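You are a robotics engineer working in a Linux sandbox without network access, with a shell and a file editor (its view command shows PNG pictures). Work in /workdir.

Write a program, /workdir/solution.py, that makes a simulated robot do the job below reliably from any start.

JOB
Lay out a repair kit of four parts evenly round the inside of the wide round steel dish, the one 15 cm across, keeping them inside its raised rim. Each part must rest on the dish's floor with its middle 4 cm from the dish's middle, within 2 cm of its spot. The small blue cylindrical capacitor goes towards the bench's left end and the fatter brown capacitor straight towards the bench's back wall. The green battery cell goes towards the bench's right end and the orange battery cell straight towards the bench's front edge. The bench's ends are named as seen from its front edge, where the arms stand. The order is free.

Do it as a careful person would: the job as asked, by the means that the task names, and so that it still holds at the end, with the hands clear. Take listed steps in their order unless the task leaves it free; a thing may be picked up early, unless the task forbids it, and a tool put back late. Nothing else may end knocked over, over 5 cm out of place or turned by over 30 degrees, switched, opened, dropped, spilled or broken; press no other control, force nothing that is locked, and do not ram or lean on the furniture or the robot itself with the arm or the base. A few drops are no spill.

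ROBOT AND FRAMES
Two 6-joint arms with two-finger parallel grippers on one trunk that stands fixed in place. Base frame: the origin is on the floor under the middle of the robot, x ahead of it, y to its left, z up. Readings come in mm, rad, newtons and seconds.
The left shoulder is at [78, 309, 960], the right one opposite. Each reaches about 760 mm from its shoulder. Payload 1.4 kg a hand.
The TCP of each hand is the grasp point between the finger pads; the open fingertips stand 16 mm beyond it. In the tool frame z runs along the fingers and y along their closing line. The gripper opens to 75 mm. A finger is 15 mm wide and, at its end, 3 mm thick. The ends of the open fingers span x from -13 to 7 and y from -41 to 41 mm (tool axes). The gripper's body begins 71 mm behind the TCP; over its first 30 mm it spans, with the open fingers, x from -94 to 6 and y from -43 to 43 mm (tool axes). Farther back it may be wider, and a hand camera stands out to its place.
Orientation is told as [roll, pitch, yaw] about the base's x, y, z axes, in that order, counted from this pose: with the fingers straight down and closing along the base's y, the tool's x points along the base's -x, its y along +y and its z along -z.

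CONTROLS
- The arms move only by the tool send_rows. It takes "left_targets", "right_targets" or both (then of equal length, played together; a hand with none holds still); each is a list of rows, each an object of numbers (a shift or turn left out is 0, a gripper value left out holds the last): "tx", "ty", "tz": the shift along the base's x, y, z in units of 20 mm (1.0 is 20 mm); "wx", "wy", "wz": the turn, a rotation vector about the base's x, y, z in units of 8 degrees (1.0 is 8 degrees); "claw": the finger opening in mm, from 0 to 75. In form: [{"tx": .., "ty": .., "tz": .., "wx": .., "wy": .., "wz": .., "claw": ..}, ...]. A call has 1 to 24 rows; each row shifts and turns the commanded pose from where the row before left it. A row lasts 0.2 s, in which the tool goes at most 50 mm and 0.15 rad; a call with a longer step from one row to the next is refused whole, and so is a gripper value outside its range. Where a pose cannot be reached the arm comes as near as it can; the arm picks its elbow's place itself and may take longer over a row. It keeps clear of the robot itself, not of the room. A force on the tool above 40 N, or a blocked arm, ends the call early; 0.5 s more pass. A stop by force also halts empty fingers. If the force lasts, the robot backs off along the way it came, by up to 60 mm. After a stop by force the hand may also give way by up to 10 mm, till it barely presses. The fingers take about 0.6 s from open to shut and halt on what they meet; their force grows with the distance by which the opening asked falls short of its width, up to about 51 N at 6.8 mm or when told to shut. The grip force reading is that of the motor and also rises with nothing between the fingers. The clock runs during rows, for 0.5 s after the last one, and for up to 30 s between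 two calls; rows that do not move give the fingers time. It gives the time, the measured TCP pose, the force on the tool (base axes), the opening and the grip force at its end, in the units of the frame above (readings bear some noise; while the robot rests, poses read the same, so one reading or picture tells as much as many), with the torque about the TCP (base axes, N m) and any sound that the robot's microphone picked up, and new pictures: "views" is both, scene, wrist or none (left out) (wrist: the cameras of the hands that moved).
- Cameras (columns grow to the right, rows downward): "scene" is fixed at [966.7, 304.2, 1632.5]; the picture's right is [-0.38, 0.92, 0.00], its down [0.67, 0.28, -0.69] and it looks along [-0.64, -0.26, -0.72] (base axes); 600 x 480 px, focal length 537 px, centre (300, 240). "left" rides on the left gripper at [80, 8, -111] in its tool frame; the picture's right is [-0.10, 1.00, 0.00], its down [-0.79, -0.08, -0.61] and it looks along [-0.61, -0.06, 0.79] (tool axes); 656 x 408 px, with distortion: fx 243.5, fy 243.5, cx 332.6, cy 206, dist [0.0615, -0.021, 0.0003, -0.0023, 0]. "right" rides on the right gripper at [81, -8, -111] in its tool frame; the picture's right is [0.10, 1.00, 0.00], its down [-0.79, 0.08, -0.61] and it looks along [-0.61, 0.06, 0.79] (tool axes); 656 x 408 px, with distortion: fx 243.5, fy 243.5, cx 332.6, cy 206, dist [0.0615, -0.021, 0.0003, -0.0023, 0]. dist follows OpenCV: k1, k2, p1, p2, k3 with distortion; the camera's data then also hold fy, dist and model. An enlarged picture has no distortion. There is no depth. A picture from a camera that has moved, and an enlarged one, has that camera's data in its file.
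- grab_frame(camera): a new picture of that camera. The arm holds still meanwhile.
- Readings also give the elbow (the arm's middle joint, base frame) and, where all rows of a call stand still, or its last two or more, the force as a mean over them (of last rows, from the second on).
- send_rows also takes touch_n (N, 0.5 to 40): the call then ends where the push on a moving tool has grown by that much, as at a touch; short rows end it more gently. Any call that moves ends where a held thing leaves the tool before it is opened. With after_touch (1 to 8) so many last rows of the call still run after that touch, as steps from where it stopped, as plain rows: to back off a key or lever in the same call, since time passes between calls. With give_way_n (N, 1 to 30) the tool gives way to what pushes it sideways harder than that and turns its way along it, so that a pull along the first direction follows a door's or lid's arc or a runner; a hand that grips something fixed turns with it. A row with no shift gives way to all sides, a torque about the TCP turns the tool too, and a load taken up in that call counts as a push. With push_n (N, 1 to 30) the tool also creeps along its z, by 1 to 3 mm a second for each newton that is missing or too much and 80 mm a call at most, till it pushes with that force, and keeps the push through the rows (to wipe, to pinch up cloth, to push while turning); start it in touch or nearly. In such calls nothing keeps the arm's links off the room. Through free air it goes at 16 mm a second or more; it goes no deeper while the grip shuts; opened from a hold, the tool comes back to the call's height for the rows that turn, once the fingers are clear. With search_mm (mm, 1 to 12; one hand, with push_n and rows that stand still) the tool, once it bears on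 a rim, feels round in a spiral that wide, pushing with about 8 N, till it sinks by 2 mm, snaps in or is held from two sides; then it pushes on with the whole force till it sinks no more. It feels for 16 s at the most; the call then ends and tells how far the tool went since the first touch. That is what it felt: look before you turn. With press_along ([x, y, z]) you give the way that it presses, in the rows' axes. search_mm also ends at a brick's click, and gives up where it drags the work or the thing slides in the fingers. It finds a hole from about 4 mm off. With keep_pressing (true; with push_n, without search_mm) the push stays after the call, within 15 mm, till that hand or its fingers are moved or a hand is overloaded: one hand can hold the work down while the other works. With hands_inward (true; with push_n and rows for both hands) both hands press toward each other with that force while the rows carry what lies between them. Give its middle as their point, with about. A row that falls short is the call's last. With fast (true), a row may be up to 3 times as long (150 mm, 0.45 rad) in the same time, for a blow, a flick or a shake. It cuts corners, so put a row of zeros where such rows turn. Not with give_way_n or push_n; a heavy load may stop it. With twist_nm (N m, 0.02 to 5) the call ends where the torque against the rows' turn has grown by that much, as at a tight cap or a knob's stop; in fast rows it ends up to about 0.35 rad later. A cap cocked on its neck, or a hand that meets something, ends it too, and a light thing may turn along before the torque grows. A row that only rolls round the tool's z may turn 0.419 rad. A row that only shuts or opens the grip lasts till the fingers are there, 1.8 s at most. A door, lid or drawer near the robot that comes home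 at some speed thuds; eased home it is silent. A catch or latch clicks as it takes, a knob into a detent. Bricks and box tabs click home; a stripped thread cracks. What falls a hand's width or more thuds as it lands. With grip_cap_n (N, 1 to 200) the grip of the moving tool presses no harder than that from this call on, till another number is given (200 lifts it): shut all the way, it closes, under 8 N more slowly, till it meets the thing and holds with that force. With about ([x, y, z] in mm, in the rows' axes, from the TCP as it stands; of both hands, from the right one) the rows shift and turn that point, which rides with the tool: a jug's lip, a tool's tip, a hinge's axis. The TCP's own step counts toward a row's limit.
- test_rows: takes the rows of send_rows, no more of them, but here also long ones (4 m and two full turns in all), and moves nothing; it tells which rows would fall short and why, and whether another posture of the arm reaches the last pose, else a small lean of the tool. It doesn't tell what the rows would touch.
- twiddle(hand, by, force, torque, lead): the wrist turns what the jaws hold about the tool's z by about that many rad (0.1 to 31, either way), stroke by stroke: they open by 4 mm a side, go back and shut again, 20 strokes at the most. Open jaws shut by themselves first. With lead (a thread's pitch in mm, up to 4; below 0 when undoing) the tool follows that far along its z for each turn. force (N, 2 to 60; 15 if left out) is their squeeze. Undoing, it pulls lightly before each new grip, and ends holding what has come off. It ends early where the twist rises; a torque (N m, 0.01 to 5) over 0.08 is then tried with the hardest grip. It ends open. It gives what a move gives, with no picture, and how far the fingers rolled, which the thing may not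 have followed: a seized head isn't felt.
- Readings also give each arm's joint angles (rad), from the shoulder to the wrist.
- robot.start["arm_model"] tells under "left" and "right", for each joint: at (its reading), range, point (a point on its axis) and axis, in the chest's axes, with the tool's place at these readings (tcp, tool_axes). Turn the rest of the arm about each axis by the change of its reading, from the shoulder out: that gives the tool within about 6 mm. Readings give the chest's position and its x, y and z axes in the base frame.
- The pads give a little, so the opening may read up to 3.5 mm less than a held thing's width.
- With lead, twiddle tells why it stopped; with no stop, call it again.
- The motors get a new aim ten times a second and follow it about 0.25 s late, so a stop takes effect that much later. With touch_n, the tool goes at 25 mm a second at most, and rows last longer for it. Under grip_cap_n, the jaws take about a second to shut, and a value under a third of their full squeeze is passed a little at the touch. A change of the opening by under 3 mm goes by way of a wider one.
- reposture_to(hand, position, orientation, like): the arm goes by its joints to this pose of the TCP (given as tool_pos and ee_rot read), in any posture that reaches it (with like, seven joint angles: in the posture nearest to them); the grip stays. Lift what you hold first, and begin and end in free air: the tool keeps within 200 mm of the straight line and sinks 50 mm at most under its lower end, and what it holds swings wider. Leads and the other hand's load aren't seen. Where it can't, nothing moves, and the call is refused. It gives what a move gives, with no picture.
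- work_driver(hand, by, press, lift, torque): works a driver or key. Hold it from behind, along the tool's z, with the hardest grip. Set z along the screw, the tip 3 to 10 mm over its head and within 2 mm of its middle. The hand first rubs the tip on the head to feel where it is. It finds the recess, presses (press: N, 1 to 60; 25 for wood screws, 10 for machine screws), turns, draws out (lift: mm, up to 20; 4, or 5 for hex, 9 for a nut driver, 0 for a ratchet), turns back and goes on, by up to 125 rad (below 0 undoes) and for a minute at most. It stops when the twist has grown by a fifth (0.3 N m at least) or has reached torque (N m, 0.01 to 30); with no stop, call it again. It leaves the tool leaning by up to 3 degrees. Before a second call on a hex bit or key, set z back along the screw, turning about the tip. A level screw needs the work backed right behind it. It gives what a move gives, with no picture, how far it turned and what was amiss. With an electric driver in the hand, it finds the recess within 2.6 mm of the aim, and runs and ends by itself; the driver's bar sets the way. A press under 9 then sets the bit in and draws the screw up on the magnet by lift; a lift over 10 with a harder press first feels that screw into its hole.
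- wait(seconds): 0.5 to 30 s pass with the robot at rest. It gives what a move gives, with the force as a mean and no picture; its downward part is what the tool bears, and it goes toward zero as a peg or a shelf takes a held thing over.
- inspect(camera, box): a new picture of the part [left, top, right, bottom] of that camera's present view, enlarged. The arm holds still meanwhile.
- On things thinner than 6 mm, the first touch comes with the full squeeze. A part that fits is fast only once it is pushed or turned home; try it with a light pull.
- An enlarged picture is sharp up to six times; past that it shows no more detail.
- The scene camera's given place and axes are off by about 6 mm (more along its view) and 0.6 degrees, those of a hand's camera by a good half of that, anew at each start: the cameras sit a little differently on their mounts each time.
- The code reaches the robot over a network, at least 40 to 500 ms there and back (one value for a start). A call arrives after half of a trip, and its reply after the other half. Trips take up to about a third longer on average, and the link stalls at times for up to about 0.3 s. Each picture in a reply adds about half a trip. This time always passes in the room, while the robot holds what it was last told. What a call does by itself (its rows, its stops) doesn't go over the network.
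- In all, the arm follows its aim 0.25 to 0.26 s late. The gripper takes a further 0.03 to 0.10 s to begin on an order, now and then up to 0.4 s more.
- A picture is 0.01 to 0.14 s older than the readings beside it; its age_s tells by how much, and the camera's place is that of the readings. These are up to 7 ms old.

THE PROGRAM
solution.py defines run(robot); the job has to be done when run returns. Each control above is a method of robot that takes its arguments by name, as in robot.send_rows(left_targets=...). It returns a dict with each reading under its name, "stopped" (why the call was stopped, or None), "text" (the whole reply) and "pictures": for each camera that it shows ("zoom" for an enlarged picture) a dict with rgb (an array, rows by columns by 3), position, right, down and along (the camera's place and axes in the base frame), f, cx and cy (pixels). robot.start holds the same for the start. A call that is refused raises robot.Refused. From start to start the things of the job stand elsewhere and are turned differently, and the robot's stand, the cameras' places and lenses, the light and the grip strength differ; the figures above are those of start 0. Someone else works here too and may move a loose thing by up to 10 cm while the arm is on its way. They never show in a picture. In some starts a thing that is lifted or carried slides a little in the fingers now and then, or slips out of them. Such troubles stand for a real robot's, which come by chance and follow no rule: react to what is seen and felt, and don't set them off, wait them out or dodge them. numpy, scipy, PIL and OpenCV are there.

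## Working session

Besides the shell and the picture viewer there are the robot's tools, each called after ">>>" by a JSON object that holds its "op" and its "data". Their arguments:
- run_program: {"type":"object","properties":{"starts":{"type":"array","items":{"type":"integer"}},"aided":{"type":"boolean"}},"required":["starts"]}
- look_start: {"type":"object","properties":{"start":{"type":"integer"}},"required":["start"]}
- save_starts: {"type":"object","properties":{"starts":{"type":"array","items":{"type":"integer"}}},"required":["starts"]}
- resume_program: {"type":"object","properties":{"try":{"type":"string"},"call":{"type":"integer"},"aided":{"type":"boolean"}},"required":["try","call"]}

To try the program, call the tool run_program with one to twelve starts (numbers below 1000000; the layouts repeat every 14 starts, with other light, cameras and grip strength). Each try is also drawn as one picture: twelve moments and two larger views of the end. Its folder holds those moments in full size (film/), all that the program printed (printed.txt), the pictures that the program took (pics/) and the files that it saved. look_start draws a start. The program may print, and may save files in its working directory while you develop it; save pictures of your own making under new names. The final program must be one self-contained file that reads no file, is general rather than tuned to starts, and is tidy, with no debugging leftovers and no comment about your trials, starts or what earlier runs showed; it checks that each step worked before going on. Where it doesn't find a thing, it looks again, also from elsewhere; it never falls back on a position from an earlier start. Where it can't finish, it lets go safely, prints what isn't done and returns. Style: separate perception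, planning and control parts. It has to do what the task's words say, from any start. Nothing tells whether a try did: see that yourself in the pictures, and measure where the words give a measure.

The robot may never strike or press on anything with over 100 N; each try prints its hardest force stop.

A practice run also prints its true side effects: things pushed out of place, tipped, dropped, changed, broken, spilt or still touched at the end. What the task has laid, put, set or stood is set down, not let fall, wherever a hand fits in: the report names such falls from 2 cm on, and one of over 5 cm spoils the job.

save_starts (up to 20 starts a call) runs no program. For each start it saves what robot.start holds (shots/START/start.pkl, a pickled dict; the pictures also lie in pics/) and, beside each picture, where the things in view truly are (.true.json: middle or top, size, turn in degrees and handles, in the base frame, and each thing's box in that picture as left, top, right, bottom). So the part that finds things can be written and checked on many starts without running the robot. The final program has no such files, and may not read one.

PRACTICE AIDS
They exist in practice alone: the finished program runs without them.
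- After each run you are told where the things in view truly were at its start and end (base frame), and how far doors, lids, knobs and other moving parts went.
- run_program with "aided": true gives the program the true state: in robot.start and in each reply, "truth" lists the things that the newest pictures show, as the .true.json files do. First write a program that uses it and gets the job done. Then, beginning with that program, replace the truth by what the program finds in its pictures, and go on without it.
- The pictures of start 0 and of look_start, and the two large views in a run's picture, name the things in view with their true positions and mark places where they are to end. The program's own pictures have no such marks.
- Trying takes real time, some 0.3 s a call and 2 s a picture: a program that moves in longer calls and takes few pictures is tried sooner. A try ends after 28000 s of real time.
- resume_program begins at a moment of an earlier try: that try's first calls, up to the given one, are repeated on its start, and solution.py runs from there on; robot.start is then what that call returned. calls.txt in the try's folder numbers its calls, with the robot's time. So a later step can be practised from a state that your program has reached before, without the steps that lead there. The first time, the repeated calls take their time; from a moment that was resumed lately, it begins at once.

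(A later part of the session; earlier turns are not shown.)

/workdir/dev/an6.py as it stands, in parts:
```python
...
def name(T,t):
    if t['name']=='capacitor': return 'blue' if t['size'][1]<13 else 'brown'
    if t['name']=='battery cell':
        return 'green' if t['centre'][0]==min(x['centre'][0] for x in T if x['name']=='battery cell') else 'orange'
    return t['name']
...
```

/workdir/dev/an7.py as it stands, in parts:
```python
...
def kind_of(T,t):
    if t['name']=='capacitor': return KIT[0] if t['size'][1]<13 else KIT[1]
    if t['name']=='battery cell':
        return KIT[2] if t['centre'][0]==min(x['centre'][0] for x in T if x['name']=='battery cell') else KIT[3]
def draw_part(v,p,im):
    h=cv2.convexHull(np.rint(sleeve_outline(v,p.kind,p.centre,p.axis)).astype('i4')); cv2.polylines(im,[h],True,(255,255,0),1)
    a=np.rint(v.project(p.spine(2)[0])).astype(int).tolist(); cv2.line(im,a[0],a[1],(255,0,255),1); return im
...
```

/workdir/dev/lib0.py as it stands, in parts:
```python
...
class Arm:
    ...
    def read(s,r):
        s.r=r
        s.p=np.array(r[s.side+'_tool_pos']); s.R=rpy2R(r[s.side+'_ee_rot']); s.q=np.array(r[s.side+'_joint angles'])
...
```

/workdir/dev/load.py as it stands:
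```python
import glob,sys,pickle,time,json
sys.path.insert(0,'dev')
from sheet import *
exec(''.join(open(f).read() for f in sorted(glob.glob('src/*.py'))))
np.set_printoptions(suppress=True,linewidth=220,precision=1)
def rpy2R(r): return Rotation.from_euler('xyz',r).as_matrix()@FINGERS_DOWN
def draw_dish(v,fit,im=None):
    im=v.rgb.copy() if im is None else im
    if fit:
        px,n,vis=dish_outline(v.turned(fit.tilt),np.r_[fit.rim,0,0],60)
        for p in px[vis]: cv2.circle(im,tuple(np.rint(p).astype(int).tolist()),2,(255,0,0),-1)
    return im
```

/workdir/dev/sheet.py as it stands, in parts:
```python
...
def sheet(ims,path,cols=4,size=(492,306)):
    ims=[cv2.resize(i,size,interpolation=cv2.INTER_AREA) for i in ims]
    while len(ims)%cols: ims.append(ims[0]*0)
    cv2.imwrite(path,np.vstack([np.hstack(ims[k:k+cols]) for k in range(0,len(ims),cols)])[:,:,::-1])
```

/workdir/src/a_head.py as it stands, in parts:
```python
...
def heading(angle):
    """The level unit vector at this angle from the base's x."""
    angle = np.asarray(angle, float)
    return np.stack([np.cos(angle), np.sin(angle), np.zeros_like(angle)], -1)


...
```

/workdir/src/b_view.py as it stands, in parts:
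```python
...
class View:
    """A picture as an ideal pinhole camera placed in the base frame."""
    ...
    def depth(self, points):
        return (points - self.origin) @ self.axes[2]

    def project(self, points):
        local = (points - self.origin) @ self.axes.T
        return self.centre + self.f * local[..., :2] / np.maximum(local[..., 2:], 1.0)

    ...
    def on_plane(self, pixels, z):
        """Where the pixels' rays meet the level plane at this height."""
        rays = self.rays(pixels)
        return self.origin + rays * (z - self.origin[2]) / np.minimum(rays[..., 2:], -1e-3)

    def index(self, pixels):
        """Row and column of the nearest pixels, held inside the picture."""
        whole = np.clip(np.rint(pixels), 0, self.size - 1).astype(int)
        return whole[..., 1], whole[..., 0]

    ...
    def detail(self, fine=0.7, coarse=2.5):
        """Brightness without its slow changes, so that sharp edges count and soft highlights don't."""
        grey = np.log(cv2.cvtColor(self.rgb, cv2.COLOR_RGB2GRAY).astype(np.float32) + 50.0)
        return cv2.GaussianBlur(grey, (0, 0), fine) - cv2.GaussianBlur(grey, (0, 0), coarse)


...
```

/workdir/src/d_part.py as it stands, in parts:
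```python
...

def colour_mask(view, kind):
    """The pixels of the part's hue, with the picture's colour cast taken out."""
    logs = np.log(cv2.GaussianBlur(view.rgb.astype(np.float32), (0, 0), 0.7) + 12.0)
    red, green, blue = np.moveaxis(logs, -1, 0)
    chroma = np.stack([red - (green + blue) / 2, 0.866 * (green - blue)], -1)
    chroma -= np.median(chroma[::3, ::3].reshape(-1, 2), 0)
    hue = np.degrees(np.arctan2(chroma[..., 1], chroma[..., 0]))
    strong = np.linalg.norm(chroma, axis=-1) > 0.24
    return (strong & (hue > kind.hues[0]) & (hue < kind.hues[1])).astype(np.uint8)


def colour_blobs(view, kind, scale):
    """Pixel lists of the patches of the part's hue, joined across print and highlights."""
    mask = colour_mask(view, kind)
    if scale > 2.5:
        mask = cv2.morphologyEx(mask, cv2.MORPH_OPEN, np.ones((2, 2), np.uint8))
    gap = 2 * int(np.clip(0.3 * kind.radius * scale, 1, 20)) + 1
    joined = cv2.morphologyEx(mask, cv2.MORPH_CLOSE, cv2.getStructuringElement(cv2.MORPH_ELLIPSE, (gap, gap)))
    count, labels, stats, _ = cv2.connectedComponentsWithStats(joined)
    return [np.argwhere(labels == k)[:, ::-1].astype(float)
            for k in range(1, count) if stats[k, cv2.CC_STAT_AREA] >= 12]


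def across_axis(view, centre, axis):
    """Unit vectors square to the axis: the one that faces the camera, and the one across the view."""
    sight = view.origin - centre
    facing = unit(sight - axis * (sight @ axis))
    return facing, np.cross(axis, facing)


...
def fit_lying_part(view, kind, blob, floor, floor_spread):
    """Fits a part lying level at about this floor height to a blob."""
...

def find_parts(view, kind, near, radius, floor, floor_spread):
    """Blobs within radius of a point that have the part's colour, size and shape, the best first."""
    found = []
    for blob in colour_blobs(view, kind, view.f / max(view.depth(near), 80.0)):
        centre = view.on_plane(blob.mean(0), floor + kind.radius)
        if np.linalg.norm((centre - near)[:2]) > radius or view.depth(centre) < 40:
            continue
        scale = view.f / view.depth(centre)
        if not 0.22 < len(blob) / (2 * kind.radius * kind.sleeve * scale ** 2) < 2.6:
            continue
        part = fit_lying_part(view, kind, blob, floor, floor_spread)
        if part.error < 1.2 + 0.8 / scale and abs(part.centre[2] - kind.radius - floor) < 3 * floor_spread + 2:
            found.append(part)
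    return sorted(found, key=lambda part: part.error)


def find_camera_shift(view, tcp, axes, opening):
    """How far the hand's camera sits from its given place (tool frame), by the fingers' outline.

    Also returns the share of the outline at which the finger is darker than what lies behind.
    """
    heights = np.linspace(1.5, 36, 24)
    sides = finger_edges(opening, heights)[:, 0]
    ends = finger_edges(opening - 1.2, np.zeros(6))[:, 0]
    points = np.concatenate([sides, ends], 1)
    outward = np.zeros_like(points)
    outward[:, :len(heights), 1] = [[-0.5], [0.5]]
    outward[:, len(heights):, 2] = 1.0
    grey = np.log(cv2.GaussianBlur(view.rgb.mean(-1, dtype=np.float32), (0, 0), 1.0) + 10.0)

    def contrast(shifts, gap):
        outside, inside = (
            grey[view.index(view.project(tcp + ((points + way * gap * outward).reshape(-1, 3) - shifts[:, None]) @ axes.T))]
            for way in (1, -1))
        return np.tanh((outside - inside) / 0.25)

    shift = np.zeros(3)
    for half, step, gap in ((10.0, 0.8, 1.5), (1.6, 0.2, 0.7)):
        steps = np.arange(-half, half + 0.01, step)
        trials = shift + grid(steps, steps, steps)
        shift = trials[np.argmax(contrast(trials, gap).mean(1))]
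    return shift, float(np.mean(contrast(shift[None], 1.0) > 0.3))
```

View /workdir/dev/a.png

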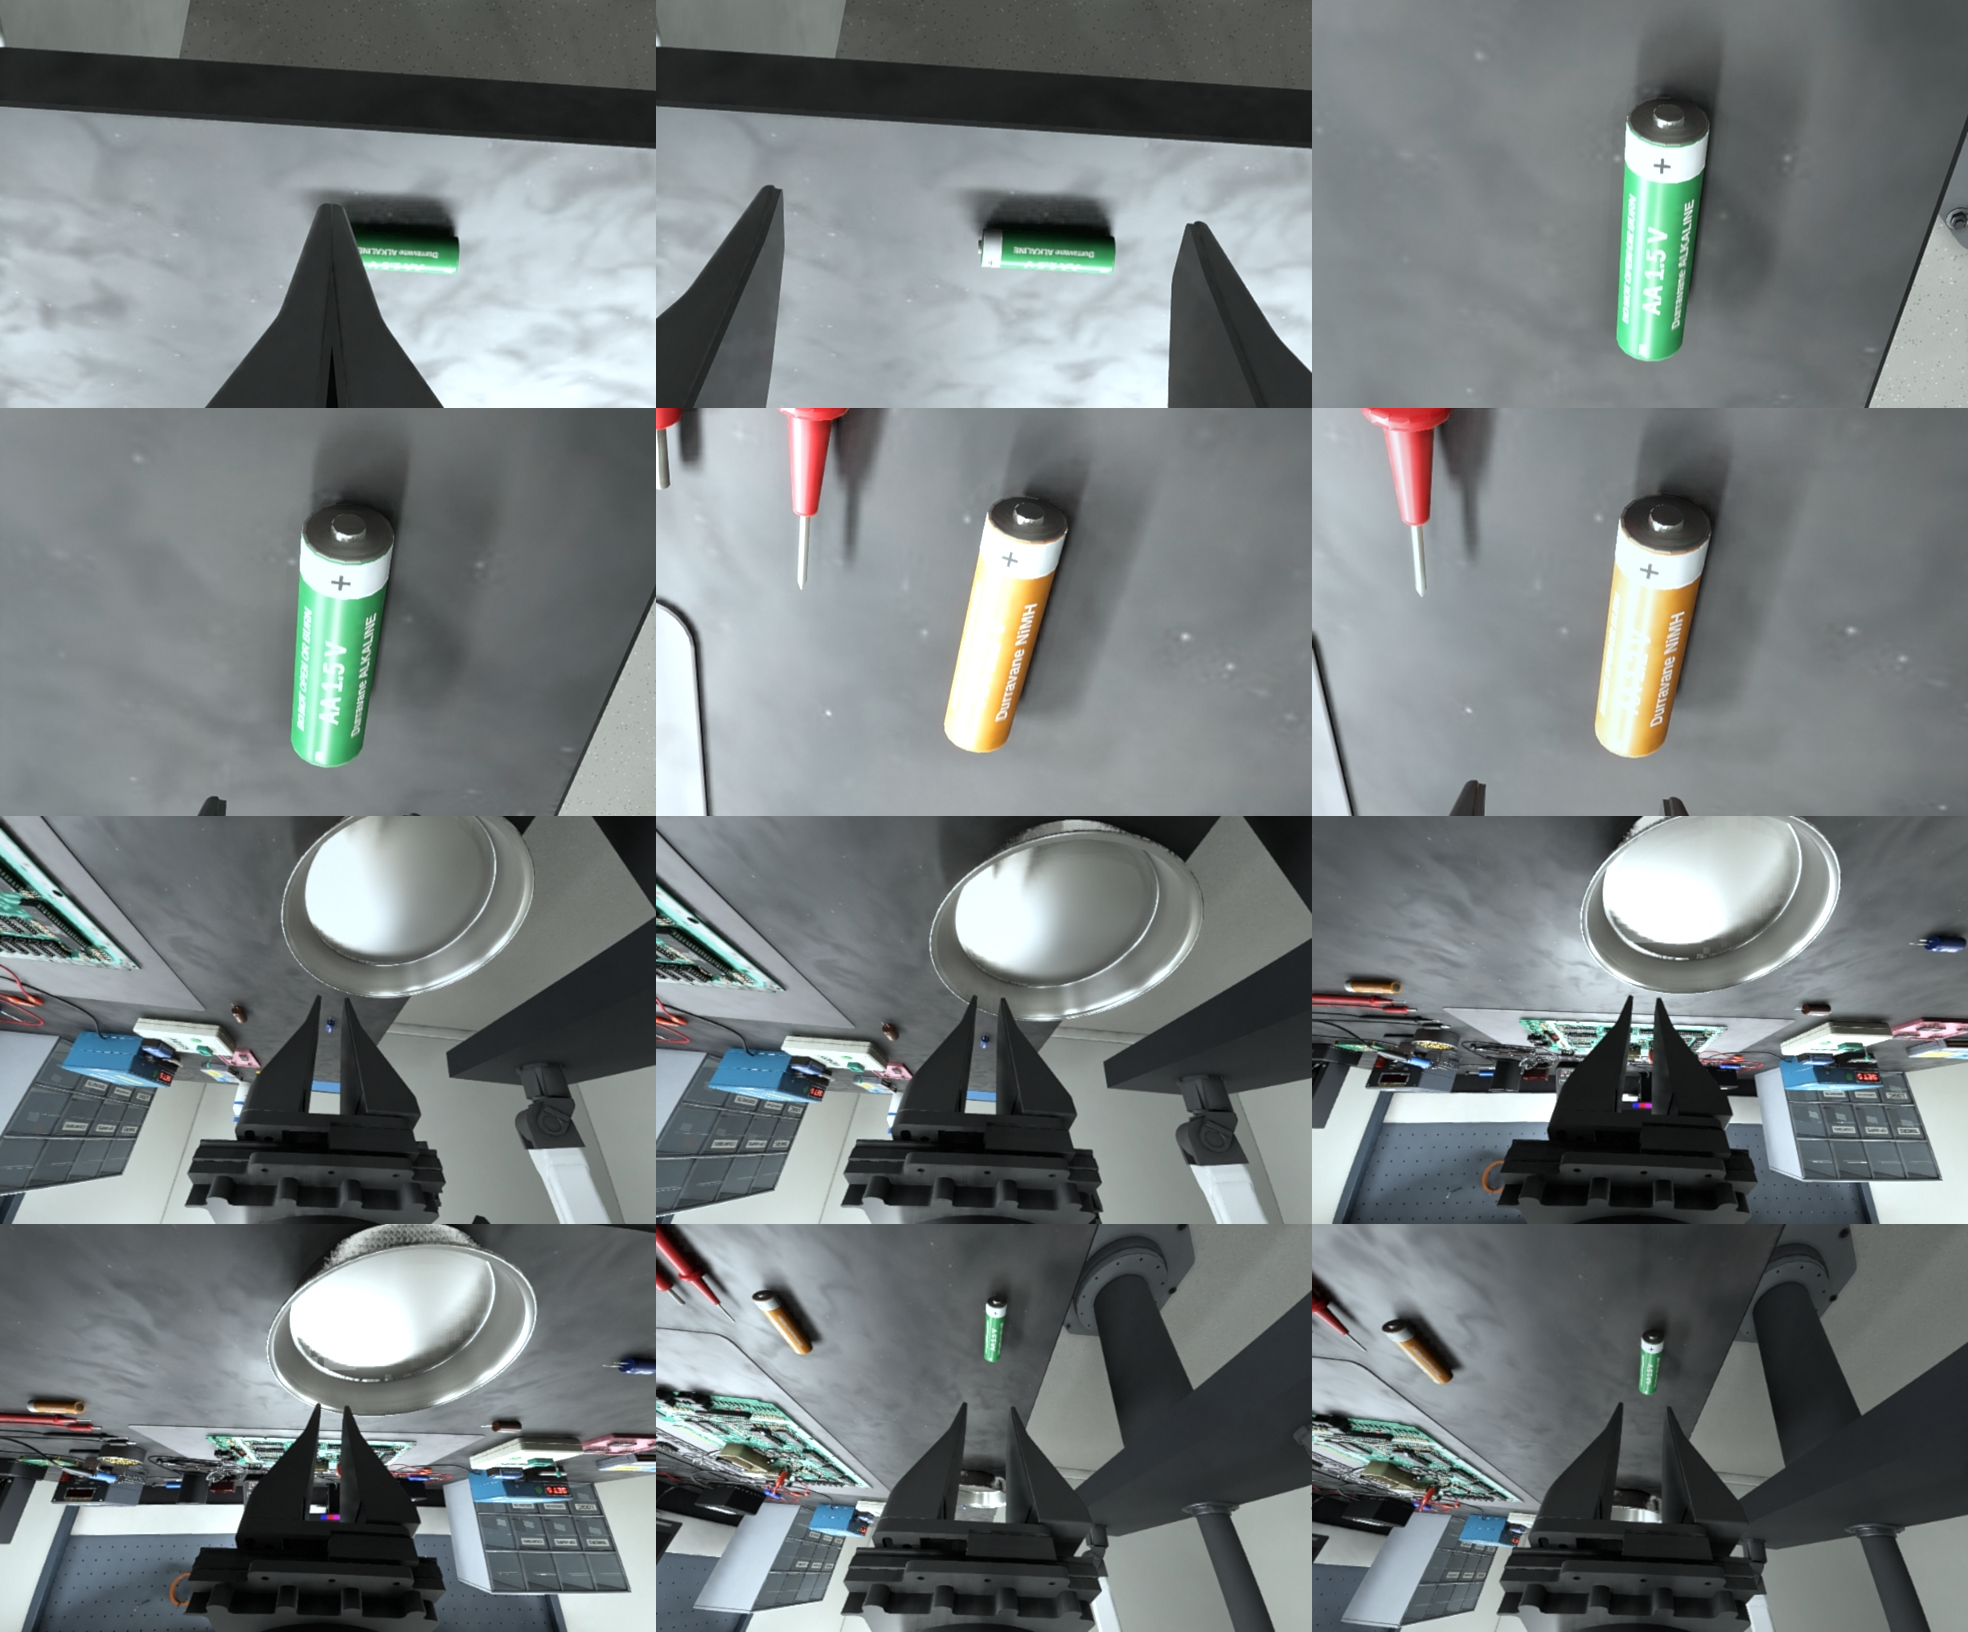

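```bash
cd /workdir; python - <<'E'
import re
s=open('src/d_part.py').read()
old=s[s.index('def colour_blobs'):s.index('def across_axis')]
new='''def colour_blobs(view, kind, scale):
    """Pixel lists of the patches of the part's hue, joined across narrow print and across wide highlights."""
    mask = colour_mask(view, kind)
    if scale > 2.5:
        mask = cv2.morphologyEx(mask, cv2.MORPH_OPEN, np.ones((2, 2), np.uint8))
    blobs = {}
    for share in (0.3, 0.65):
        gap = 2 * int(np.clip(share * kind.radius * scale, 1, 30)) + 1
        joined = cv2.morphologyEx(mask, cv2.MORPH_CLOSE, cv2.getStructuringElement(cv2.MORPH_ELLIPSE, (gap, gap)))
        _, labels, stats, _ = cv2.connectedComponentsWithStats(joined)
        for label, (*box, area) in enumerate(stats):
            if label and area >= 12:
                blobs[tuple(box)] = np.argwhere(labels == label)[:, ::-1].astype(float)
    return list(blobs.values())


'''
s=s.replace(old,new)
open('src/d_part.py','w').write(s)
E
python dev/an7.py | cut -c1-260
cat > dev/an8.py <<'E'
exec(open('dev/an7.py').read().split("if __name__")[0])
for s in range(20):
    d=pickle.load(open(f'shots/{s}/start.pkl','rb'))
    T=json.load(open(f'shots/{s}/pics/000_scene.true.json'))['things']
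    v=View(d['pictures']['scene']); t0=time.time(); o=[]
    for k in KIT:
        t=[t for t in T if kind_of(T,t) is k][0]; c=np.array(t['centre'])
        F=find_parts(v,k,np.array([520,0,850.]),700,855,8)
        o.append(k.name[:3]+' '+' '.join(('*' if np.linalg.norm((f.centre-c)[:2])<30 else '(%d,%d)'%tuple(f.centre[:2]))+'%.1f'%f.error for f in F))
    print(s,' | '.join(o),round(time.time()-t0,1))
E
python dev/an8.py
```

```text
dict_keys(['stopped', 'text', '4.13 times; it has an f, cx and cy of its own', 'truth', 'pictures'])
0 left blu [ -4.8  -7.6 -10. ] yaw -90 e0.11 1 | blu [-5.  -7.8 -9. ] yaw -90 e0.09 1 | bro [ -5.3  -6.2 -10.4] yaw -90 e0.23 1 | bro [-5.  -6.1 -9.2] yaw -90 e0.12 1
dict_keys(['stopped', 'text', '4.13 times; it has an f, cx and cy of its own', 'truth', 'pictures'])
0 right gre [-3.5  4.7 -1. ] yaw -91 e0.09 1 | gre [-4.4  4.  -1.9] yaw -91 e0.12 1 | ora [-2.8  3.4  0.2] yaw -91 e0.09 1 | ora [-4.   2.1  0.2] yaw -91 e0.12 1
dict_keys(['stopped', 'text', '4.13 times; it has an f, cx and cy of its own', 'truth', 'pictures'])
4 left blu [5.  3.3 0.4] yaw -92 e0.11 1 | blu [4.8 2.7 0.7] yaw -92 e0.10 1 | bro [ 4.9  2.9 -0.1] yaw -92 e0.35 1 | bro [ 4.9  1.1 -0.9] yaw -92 e0.52 1
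dict_keys(['stopped', 'text', '4.13 times; it has an f, cx and cy of its own', 'truth', 'pictures'])
4 right gre [ 1.2  8.3 -3.5] yaw -93 e0.17 1 | gre [ 0.3  9.7 -3.6] yaw -92 e0.18 1 | ora [2.1 8.9 0.5] yaw -92 e0.20 1 | ora [ 1.7  8.9 -0.7] yaw -92 e0.19 1
dict_keys(['stopped', 'text', '4.13 times; it has an f, cx and cy of its own', 'truth', 'pictures'])
6 left blu [  5.9 -11.4   0.2] yaw -90 e0.10 1 | blu [ 4.4 -9.7  0.5] yaw -90 e0.09 1 | bro [ 7.2 -6.1  5.5] yaw -89 e0.12 1 | bro [ 7.3 -4.8  5.4] yaw -89 e0.10 1
dict_keys(['stopped', 'text', '4.13 times; it has an f, cx and cy of its own', 'truth', 'pictures'])
6 right gre [-4.6 15.8 -7.5] yaw -88 e0.16 1 | gre [-2.8 17.1 -7.6] yaw -88 e0.20 1 | ora [-3.9  6.6 -4.6] yaw -89 e1.28 1 | ora [-1.8 11.4 -6.8] yaw -88 e1.03 1
dict_keys(['stopped', 'text', '4.13 times; it has an f, cx and cy of its own', 'truth', 'pictures'])
9 left blu [ 5.  -3.7  0. ] yaw -92 e0.12 1 | blu [ 2.9 -3.8 -1. ] yaw -91 e0.11 1 | bro [6.5 2.6 4.4] yaw -92 e0.22 1 | bro [4.1 1.6 3.9] yaw -92 e0.18 1
dict_keys(['stopped', 'text', '4.13 times; it has an f, cx and cy of its own', 'truth', 'pictures'])
9 right gre [ 4.1 -2.9 -4.6] yaw -88 e0.22 1 | gre [ 3.5  0.3 -5. ] yaw -88 e0.23 1 | ora [ 4.  -3.7 -3.2] yaw -89 e0.25 1 | ora [ 3.9 -1.3 -3.1] yaw -89 e0.29 1
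dict_keys(['stopped', 'text', '4.13 times; it has an f, cx and cy of its own', 'truth', 'pictures'])
10 left blu [  7.4 -17.1  -1.4] yaw -91 e0.10 1 | blu [  5.8 -15.2  -0.6] yaw -91 e0.09 1 | bro [  8.2 -17.5   0.5] yaw -91 e0.25 1 | bro [  6.7 -15.3   1.3] yaw -91 e0.12 1
dict_keys(['stopped', 'text', '4.13 times; it has an f, cx and cy of its own', 'truth', 'pictures'])
10 right gre [6.6 6.8 2.4] yaw -90 e0.15 1 | gre [5.4 7.6 2.2] yaw -90 e0.17 1 | ora [6.9 6.1 4.2] yaw -90 e0.13 1 | ora [5.7 6.2 4.2] yaw -90 e0.14 1
0 blu *1.0 | bro *0.8 | gre *1.1 | ora *1.5 0.4
1 blu  | bro (822,67)1.6 | gre (882,-493)2.7 | ora (590,-219)1.1 (881,2)2.2 2.7
2 blu *0.8 | bro  | gre *1.3 | ora *1.2 1.6
3 blu *0.4 | bro *0.7 | gre *1.2 | ora *1.1 0.9
4 blu *0.8 | bro (853,66)1.9 | gre  | ora *0.9 2.3
5 blu *0.9 | bro *0.7 | gre *1.2 | ora *1.3 0.9
6 blu *0.6 | bro *0.5 | gre *1.2 | ora *1.3 1.1
7 blu *0.5 | bro *0.7 | gre *1.0 | ora *1.2 0.6
8 blu *1.1 | bro  | gre *1.2 | ora *1.6 1.9
9 blu *1.7 | bro  | gre *0.8 | ora *1.1 1.5
10 blu *0.4 | bro *0.6 | gre *0.6 | ora *0.7 0.7
11 blu *0.9 | bro (879,-29)1.6 (641,-323)2.4 | gre  | ora *1.1 (835,-441)1.5 2.9
12 blu *0.9 | bro  | gre  | ora *0.5 2.1
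13 blu *1.4 | bro  | gre *0.8 | ora *0.7 1.4
14 blu *0.8 (1008,273)1.0 | bro *0.7 | gre *1.6 | ora *1.7 3.9
15 blu *0.4 | bro  | gre *0.7 | ora *0.9 0.9
16 blu *0.7 | bro *0.4 | gre *0.8 | ora *0.8 0.8
17 blu *0.7 | bro *0.7 | gre *1.3 | ora *1.3 1.3
18 blu *0.7 | bro *0.7 | gre *0.9 | ora *1.0 0.8
19 blu *0.6 | bro  | gre *0.9 | ora *0.9 0.6
```

```bash
cd /workdir; cat > dev/an9.py <<'E'
exec(open('dev/an7.py').read().split("if __name__")[0])
ims=[]
for s in (1,2,4,8,9,11,12,13,15,19):
    d=pickle.load(open(f'shots/{s}/start.pkl','rb'))
    T=json.load(open(f'shots/{s}/pics/000_scene.true.json'))['things']
    v=View(d['pictures']['scene'])
    print(s,v.origin,np.round(v.f/v.depth(np.array([500,0,850.])),2))
    for k in KIT:
        t=[t for t in T if kind_of(T,t) is k][0]; b=t['box']; u,w=(b[0]+b[2])//2,(b[1]+b[3])//2
        P=np.pad(v.rgb,((30,30),(30,30),(0,0))); M=np.pad(colour_mask(v,k),30)
        c=P[w+15:w+45,u+10:u+50]; m=M[w+15:w+45,u+10:u+50]
        ims.append(cv2.resize(c,(200,150),interpolation=cv2.INTER_NEAREST)); ims.append(cv2.resize(np.dstack([m*255]*3),(200,150),interpolation=cv2.INTER_NEAREST))
sheet(ims,'dev/a.png',cols=8,size=(200,150))
E
python dev/an9.py
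```

```text
1 [ 459.8  838.4 1439.1] 0.56
2 [ 810.9  739.9 1510.7] 0.64
4 [ 264.3  626.7 1702.8] 0.61
8 [1066.6 -352.8 1922.9] 0.52
9 [ 930.8 -423.7 1537.1] 0.58
11 [1000.1  901.6 1735.7] 0.49
12 [ 461.4  736.  1612.4] 0.63
13 [ 911.5 -356.8 1547. ] 0.55
15 [1026.9   13.9 1621.9] 0.67
19 [ 683.   573.9 1457.1] 0.74
```

View /workdir/dev/a.png

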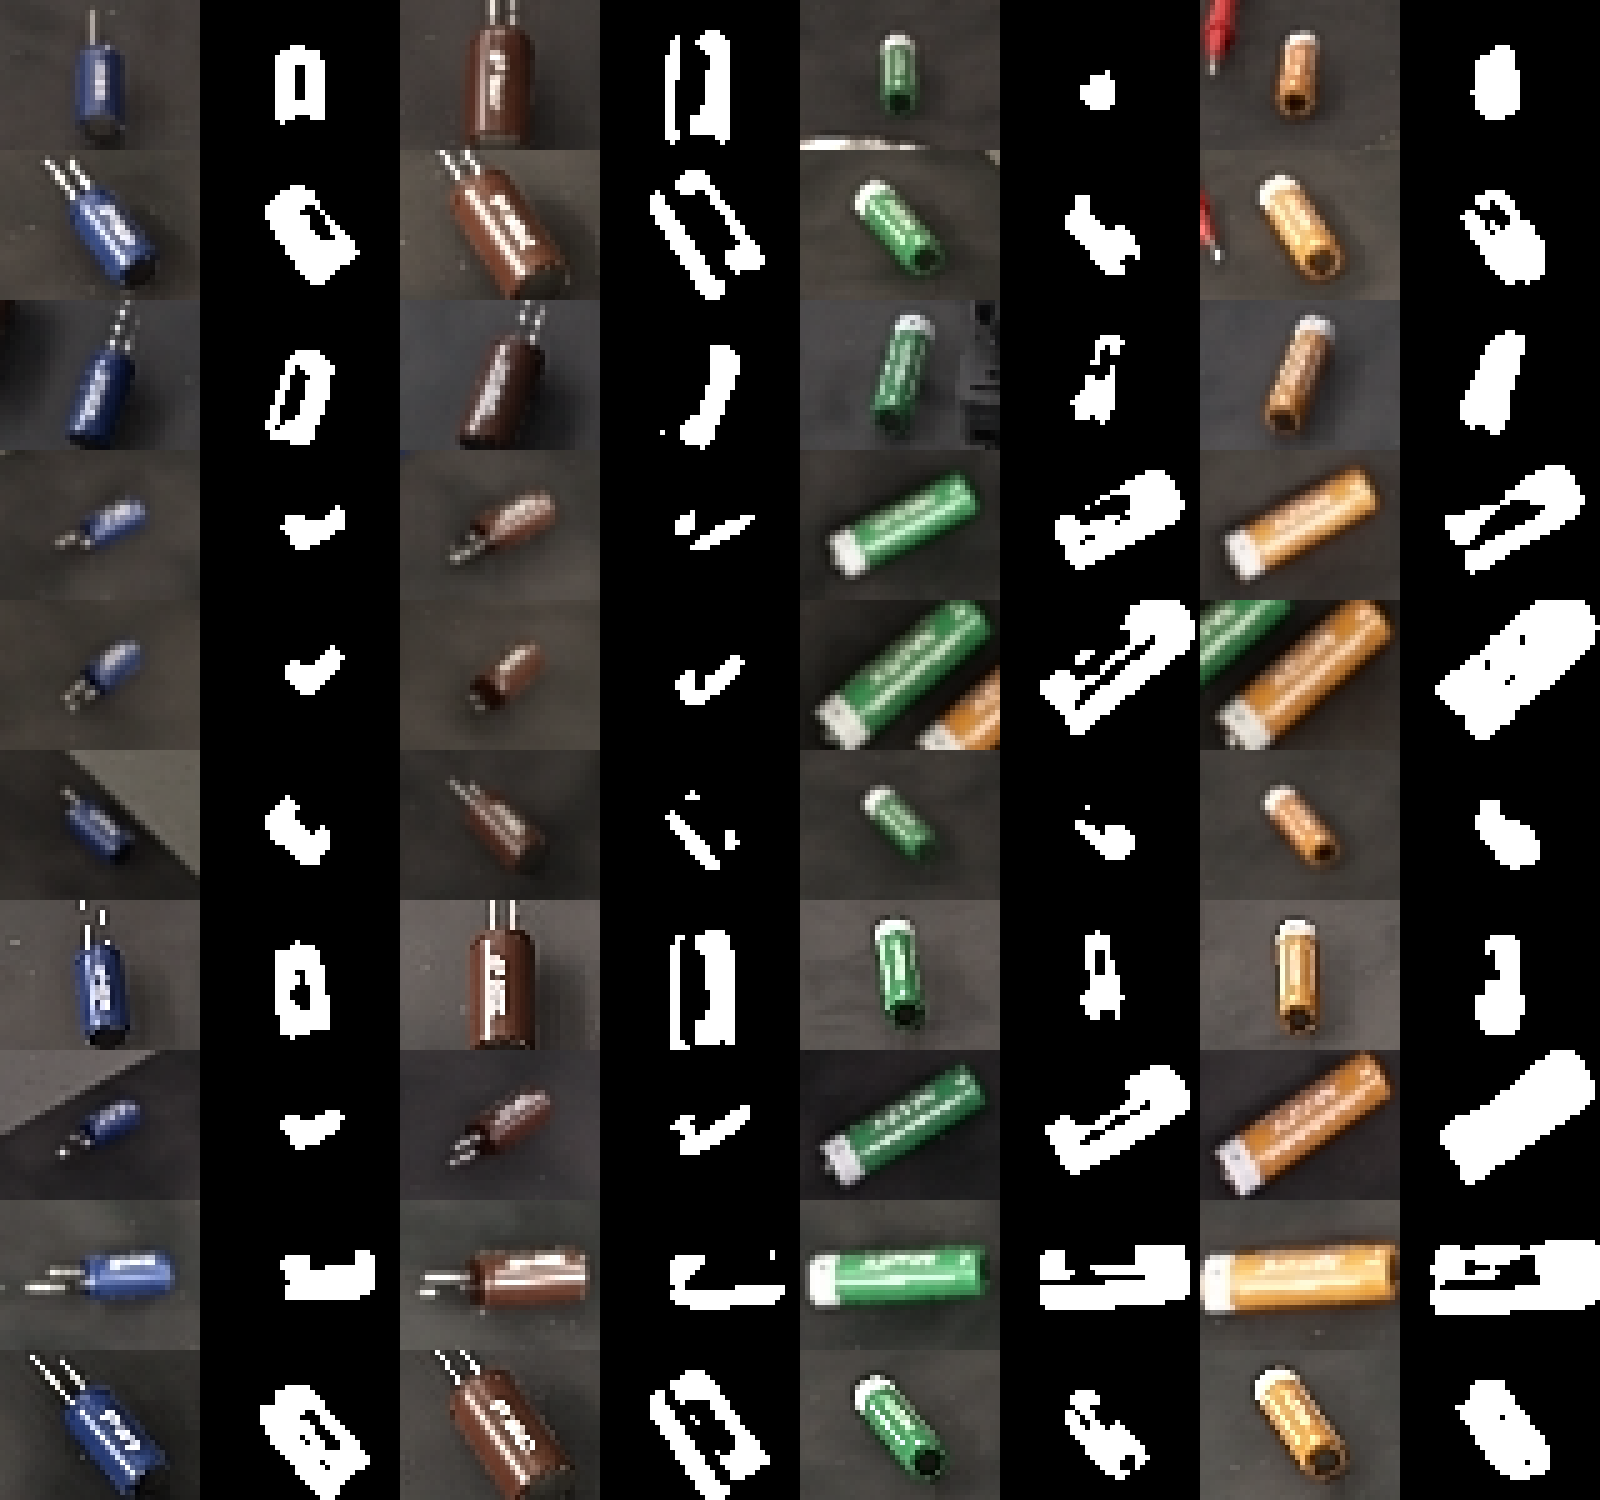

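```bash
cd /workdir; cat > dev/an10.py <<'E'
exec(open('dev/an7.py').read().split("if __name__")[0])
ims=[]
L=pickle.load(open(f'runs/005_start6/log.pkl','rb'))
for r in [r for t,r in L if t=='right zoom'][2:]:
    v=View(pic(r)); m=colour_mask(v,KIT[3]); ims+=[v.rgb[:,150:500],np.dstack([m*255]*3)[:,150:500]]
    print(v.rgb[230,300:400:5].tolist()); print(np.median(v.rgb.reshape(-1,3),0))
for s in (0,4,6,9,10):
    L=pickle.load(open(f'runs/005_start{s}/log.pkl','rb')); T=L[0][1]['truth']
    P=[t for t in T if t['name'] in('capacitor','battery cell')]; o=[]
    for t,r in zip(P,[r for t,r in L if t=='scene part']):
        v=View(pic(r)); k=kind_of(T,t); c=np.array(t['centre'])
        F=find_parts(v,k,c,60,855,10)
        o.append('none' if not F else '%s %s yaw %.0f e%.2f %d'%(k.name[:3],F[0].centre+F[0].axis*k.tail/2-c,np.degrees(np.arctan2(*F[0].axis[1::-1])),F[0].error,F[0].tail_sure))
        if s in(4,9): ims.append((draw_part(v,F[0],v.rgb.copy()) if F else v.rgb)[36:444,125:475])
    print(s,' | '.join(o))
sheet(ims,'dev/a.png',cols=4,size=(350,408))
E
python dev/an10.py
```

```text
[[149, 150, 151], [165, 155, 129], [255, 255, 246], [254, 254, 244], [255, 255, 255], [255, 255, 255], [255, 255, 255], [255, 255, 237], [255, 255, 248], [255, 255, 194], [255, 232, 136], [254, 205, 93], [233, 181, 100], [255, 253, 239], [255, 251, 241], [153, 95, 33], [92, 60, 36], [55, 54, 54], [88, 90, 91], [95, 98, 97]]
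[149. 154. 155.]
[[242, 255, 254], [242, 249, 216], [244, 255, 240], [242, 255, 255], [241, 252, 232], [243, 254, 241], [243, 255, 255], [240, 245, 227], [241, 218, 153], [239, 200, 112], [230, 178, 79], [230, 201, 158], [225, 220, 211], [148, 123, 102], [139, 87, 32], [86, 58, 35], [65, 66, 65], [88, 90, 91], [91, 94, 94], [95, 98, 98]]
[133. 137. 138.]
0 blu [-7.8 -8.2 -1. ] yaw -89 e0.21 1 | bro [-11.6  -8.5  -7.5] yaw -90 e0.19 1 | gre [-7.3 -8.   4.6] yaw -90 e0.16 1 | ora [-6.2 -6.1  6.6] yaw -91 e0.20 1
4 blu [  9.1  -6.4 -12.5] yaw -89 e0.32 1 | bro [ 12.   -8.7 -17.6] yaw -89 e0.50 1 | gre [ 7.5 -0.6  7.4] yaw -89 e0.10 1 | ora [ 6.2  5.3 12. ] yaw -89 e0.16 1
6 blu [-12.2   2.9  -7.5] yaw -90 e0.17 1 | bro [-13.    1.4 -12.6] yaw -90 e0.18 1 | gre [-9.3  5.4 -1. ] yaw -90 e0.16 1 | ora [-11.1   2.1  -4.8] yaw -90 e0.25 1
9 blu [ 4.4  7.6 -9.2] yaw -89 e0.16 1 | bro [  3.7  11.2 -13.7] yaw -90 e0.20 1 | gre [ -4.3   9.  -12.5] yaw -91 e0.15 1 | ora [-1.4  7.6 -7.4] yaw -90 e0.20 1
10 blu [ -4.5   7.  -12.4] yaw -90 e0.14 1 | bro [ -5.9   7.9 -15.4] yaw -90 e0.11 1 | gre [ -7.2   5.2 -11.9] yaw -90 e0.10 1 | ora [-3.3  5.2 -6.8] yaw -90 e0.11 1
```

View /workdir/dev/a.png

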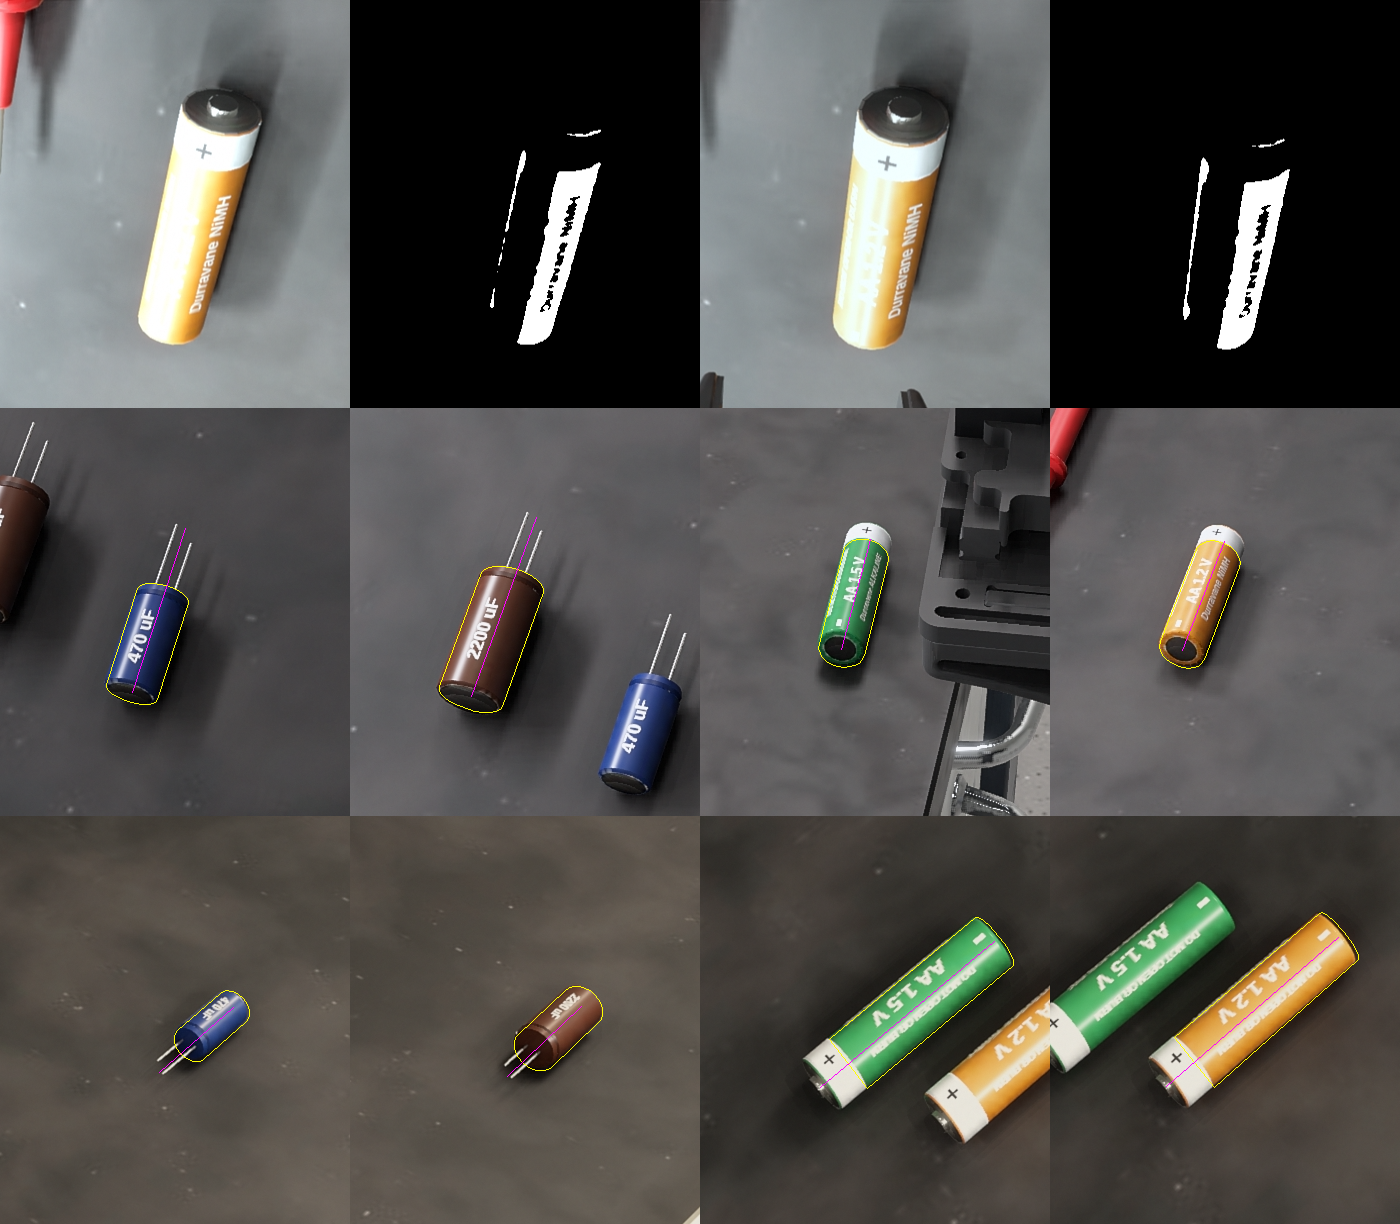

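```bash
cd /workdir; python - <<'E'
s=open('src/d_part.py').read()
old=s[s.index('def colour_mask'):s.index('def colour_blobs')]
new='''def colour_mask(view, kind):
    """The pixels of the part's hue, with the picture's colour cast taken out; pale ones count in glare."""
    smooth = cv2.GaussianBlur(view.rgb.astype(np.float32), (0, 0), 0.7)
    red, green, blue = np.moveaxis(np.log(smooth + 12.0), -1, 0)
    tinted = np.stack([red - (green + blue) / 2, 0.866 * (green - blue)], -1)
    chroma = tinted - np.median(tinted[::3, ::3].reshape(-1, 2), 0)
    hue = np.degrees(np.arctan2(chroma[..., 1], chroma[..., 0]))
    needed = np.interp(smooth.max(-1), [130, 220], [0.24, 0.11])
    strong = (np.linalg.norm(chroma, axis=-1) > needed) & (np.linalg.norm(tinted, axis=-1) > 0.11)
    return (strong & (hue > kind.hues[0]) & (hue < kind.hues[1])).astype(np.uint8)


'''
s=s.replace(old,new)
s=s.replace('''    if scale > 2.5:
        mask = cv2.morphologyEx(mask, cv2.MORPH_OPEN, np.ones((2, 2), np.uint8))
''','''    if scale > 3.0:
        mask = cv2.morphologyEx(mask, cv2.MORPH_OPEN, np.ones((3, 3), np.uint8))
''')
s=s.replace("if label and area >= 12:","if label and area >= 8:")
old=s[s.index('def find_parts'):s.index('def find_camera_shift')]
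new='''def floor_under(view, pixel, kind, rim):
    """The height of what a part seen at this pixel lies on: the dish's floor or the bench."""
    in_dish = np.linalg.norm((view.on_plane(pixel, rim[2] - FLOOR_DEPTH + kind.radius) - rim)[:2]) < FLOOR_RADIUS
    return rim[2] - (FLOOR_DEPTH if in_dish else RIM_HEIGHT)


def sightings(view, kind, rim, near, radius):
    """Blobs within radius of a point that might be the part, as (place, blob), the likeliest first."""
    edges = np.abs(view.detail()) > 0.06
    found = []
    for blob in colour_blobs(view, kind, view.f / max(view.depth(near), 80.0)):
        place = view.on_plane(blob.mean(0), floor_under(view, blob.mean(0), kind, rim) + kind.radius)
        distance = np.linalg.norm((place - near)[:2])
        if distance > radius or view.depth(place) < 40 or not on_bench(place):
            continue
        fill = len(blob) / (2 * kind.radius * kind.sleeve * (view.f / view.depth(place)) ** 2)
        if 0.06 < fill < 2.8:
            around = view.project(place + 32 * heading(np.linspace(0, 2 * np.pi, 80)))
            doubt = abs(np.log(fill / 0.9)) + 6 * edges[view.index(around)].mean() + distance / radius
            found.append((doubt, place, blob))
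    return [entry[1:] for entry in sorted(found, key=lambda entry: entry[0])]


def on_bench(place):
    return WORK_X[0] < place[0] < WORK_X[1] and WORK_Y[0] < place[1] < WORK_Y[1]


def recognise_part(view, kind, rim, near, floor_spread):
    """The part as an enlarged picture shows it near a point, or None if nothing has its colour and shape."""
    fits = [fit_lying_part(view, kind, blob, place[2] - kind.radius, floor_spread)
            for place, blob in sightings(view, kind, rim, near, 40.0)[:4]]
    return min((part for part in fits if part.error < 1.5), key=lambda part: part.error, default=None)


'''
s=s.replace(old,new)
open('src/d_part.py','w').write(s)
E
cat > dev/an8.py <<'E'
exec(open('dev/an7.py').read().split("if __name__")[0])
for s in range(20):
    d=pickle.load(open(f'shots/{s}/start.pkl','rb'))
    T=json.load(open(f'shots/{s}/pics/000_scene.true.json'))['things']
    D=[np.array(t['centre']) for t in T if 'dish' in t['name']][0]+[0,0,21]
    v=View(d['pictures']['scene']); t0=time.time(); o=[]
    for k in KIT:
        t=[t for t in T if kind_of(T,t) is k][0]; c=np.array(t['centre'])
        F=sightings(v,k,D,np.array([520,0,850.]),700)
        o.append(k.name[:3]+' '+' '.join(('*' if np.linalg.norm((f-c)[:2])<40 else '(%d,%d)'%tuple(f[:2])) for f,b in F[:5])+' /%d'%len(F))
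    print(s,' | '.join(o),round(time.time()-t0,1))
for s in (0,4,6,9,10):
    L=pickle.load(open(f'runs/005_start{s}/log.pkl','rb'))
    T=L[0][1]['truth'];D=[np.array(t['centre']) for t in T if 'dish' in t['name']][0]+[0,0,21]
    for side,nm in(('left','capacitor'),('right','battery cell')):
        Z=[r for t,r in L if t==side+' zoom']; P=[t for t in T if t['name']==nm]; o=[]
        for i,r in enumerate(Z):
            t=P[i//2]; k=kind_of(T,t); v=View(pic(r)); c=np.array(t['centre'])
            f=recognise_part(v,k,D,c,12)
            o.append('none' if not f else '%s %s yaw %.0f e%.2f %d'%(k.name[:3],f.centre+f.axis*k.tail/2-c,np.degrees(np.arctan2(f.axis[1],f.axis[0])),f.error,f.tail_sure))
        print(s,side,' | '.join(o))
E
python dev/an8.py
```

```text
0 blu * (732,-127) /2 | bro * (536,-308) (713,-136) (754,-157) /4 | gre * (716,-165) (741,-161) (711,-9) /4 | ora * (704,-164) (708,130) (713,-136) (734,100) /6 0.2
1 blu * /1 | bro * * * (585,-247) (755,-88) /6 | gre * (696,366) (722,-94) /3 | ora * (711,197) /2 0.2
2 blu * (740,-67) /2 | bro * * * (754,-99) /4 | gre * (715,-100) (686,367) (713,-103) (721,180) /7 | ora * (715,193) (741,163) /3 0.2
3 blu * /1 | bro * (536,-246) (717,-135) (753,-135) /4 | gre * (684,-144) (704,-137) (675,11) (692,137) /5 | ora * (671,152) (676,-114) (743,119) (741,61) /8 0.3
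4 blu * /1 | bro * * (574,-258) (578,-226) /4 | gre * (709,375) (713,-112) (742,-110) /4 | ora * /1 0.3
5 blu * (738,-124) /2 | bro * (531,-294) (519,-328) /3 | gre * (717,-162) (692,-160) (743,-156) (741,-155) /5 | ora * (698,-160) (717,-132) (715,64) /4 0.2
6 blu * /1 | bro * * * (586,-323) (574,-359) /7 | gre * (711,-198) (711,-203) (736,-193) /4 | ora * (694,-198) (701,-199) (709,93) (714,-171) /7 0.3
7 blu * (753,-160) /2 | bro * (541,-339) (540,-339) /3 | gre * (731,-197) /2 | ora * (719,-196) (732,-170) (733,-168) /4 0.2
8 blu * /1 | bro * * * (596,-257) /4 | gre * (690,350) (703,-152) /3 | ora * (711,-150) (726,-122) (721,145) (747,114) /5 0.4
9 blu * /1 | bro * /1 | gre (742,348) * /2 | ora * /1 0.4
10 blu * /1 | bro * (488,-261) /2 | gre * (741,143) (737,126) /3 | ora * (716,139) (741,111) /3 0.4
11 blu * /1 | bro * * (639,-336) * /4 | gre * (745,260) /2 | ora * /1 0.5
12 blu * (759,391) (730,-60) /3 | bro * /1 | gre * (684,373) (706,-98) (707,-98) /4 | ora * /1 0.3
13 blu * /1 | bro * (590,-279) (727,-130) /3 | gre * (687,353) /2 | ora * (718,-159) (720,138) (727,-131) (746,106) /6 0.3
14 blu * /1 | bro * (759,-161) /2 | gre * (687,314) (711,-167) (737,139) (733,117) /7 | ora * (717,-137) (713,130) (739,99) /4 0.3
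15 blu * /1 | bro * (586,-226) /2 | gre * (673,398) (702,-99) (689,-96) (731,183) /6 | ora * (698,-99) (708,197) (735,166) (711,-70) /6 0.4
16 blu * /1 | bro * (609,-236) /2 | gre * (680,384) /2 | ora * (712,-105) (719,-77) /3 0.4
17 blu * (692,-124) /2 | bro * (534,-261) (711,-153) /3 | gre * (633,315) (679,-161) (656,-165) (671,-5) /5 | ora * (745,-107) (667,137) (673,-131) (737,44) /8 0.5
18 blu * (739,-55) /2 | bro * (560,-241) /2 | gre * (719,-93) /2 | ora * (709,-92) (719,-64) /3 0.5
19 blu * /1 | bro * /1 | gre * /1 | ora * (717,142) (743,110) (743,111) /4 0.4
0 left blu [ -4.9  -7.6 -10.3] yaw -90 e0.12 1 | blu [-5.1 -7.8 -9.1] yaw -90 e0.09 1 | bro [ -5.5  -8.6 -13.6] yaw -90 e0.58 1 | bro [ -5.2  -6.7 -10. ] yaw -90 e0.27 1
0 right gre [-3.3  5.3 -1.8] yaw -91 e0.14 1 | gre [-4.2  4.  -2. ] yaw -91 e0.13 1 | ora [-2.6  3.5 -0.1] yaw -91 e0.10 1 | ora [-3.8  2.6 -0.4] yaw -91 e0.12 1
4 left blu [ 4.9  2.9 -0.3] yaw -92 e0.17 1 | blu [4.6 2.7 0.5] yaw -92 e0.10 1 | bro [ 4.7  2.9 -0.3] yaw -92 e0.36 1 | bro [4.7 2.6 0.2] yaw -92 e0.29 1
4 right gre [ 1.4  8.3 -3.8] yaw -93 e0.17 1 | gre [ 0.5  9.9 -4. ] yaw -93 e0.20 1 | ora [2.3 8.9 0.3] yaw -92 e0.20 1 | ora [ 1.9  8.9 -0.9] yaw -92 e0.20 1
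6 left blu [  5.7 -12.9  -1.8] yaw -90 e0.42 1 | blu [  4.3 -10.2  -0.1] yaw -90 e0.16 1 | bro [ 7.5 -8.8  2.4] yaw -90 e0.70 1 | bro [ 7.3 -5.5  4.6] yaw -90 e0.30 1
6 right gre [-4.3 15.5 -7.4] yaw -88 e0.17 1 | gre [-2.4 16.4 -7.2] yaw -88 e0.22 1 | ora [-3.3  6.1 -3.4] yaw -89 e1.08 1 | ora [-1.3 11.4 -6.3] yaw -88 e0.92 1
9 left blu [ 4.9 -4.1 -0.8] yaw -91 e0.21 1 | blu [ 2.7 -3.8 -1.3] yaw -92 e0.11 1 | bro [6.5 2.4 3.7] yaw -92 e0.25 1 | bro [4.1 1.2 3.2] yaw -92 e0.30 1
9 right gre [ 4.4 -3.1 -4.5] yaw -88 e0.23 1 | gre [ 3.7  0.4 -5.2] yaw -88 e0.25 1 | ora [ 4.3 -3.5 -3.6] yaw -89 e0.24 1 | ora [ 4.2 -1.  -3.5] yaw -89 e0.30 1
10 left blu [  7.2 -17.5  -2.2] yaw -91 e0.18 1 | blu [  5.6 -15.2  -0.9] yaw -91 e0.09 1 | bro [  8.3 -21.   -3.5] yaw -92 e0.70 1 | bro [  6.5 -15.4   0.9] yaw -91 e0.15 1
10 right gre [6.8 6.7 2.3] yaw -90 e0.15 1 | gre [5.6 7.6 2.1] yaw -90 e0.19 1 | ora [7.2 6.  4. ] yaw -90 e0.18 1 | ora [5.9 6.1 4.1] yaw -90 e0.15 1
```

```bash
cd /workdir; cat > dev/an10.py <<'E'
exec(open('dev/an7.py').read().split("if __name__")[0])
ims=[]
for s,side,i,k in ((6,'right',2,3),(6,'right',3,3),(10,'left',2,1),(6,'left',2,1),(6,'left',0,0),(4,'left',2,1)):
    L=pickle.load(open(f'runs/005_start{s}/log.pkl','rb')); k=KIT[k]
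    T=L[0][1]['truth'];D=[np.array(t['centre']) for t in T if 'dish' in t['name']][0]+[0,0,21]
    c=np.array([t for t in T if kind_of(T,t) is k][0]['centre'])
    r=[r for t,r in L if t==side+' zoom'][i]
    v=View(pic(r)); m=colour_mask(v,k); f=recognise_part(v,k,D,c,12)
    ims+=[draw_part(v,f,v.rgb.copy())[:,150:500],draw_part(v,f,np.dstack([m*255]*3))[:,150:500]]
sheet(ims,'dev/a.png',cols=4,size=(420,490))
E
python dev/an10.py
```

```text
(no output)
```

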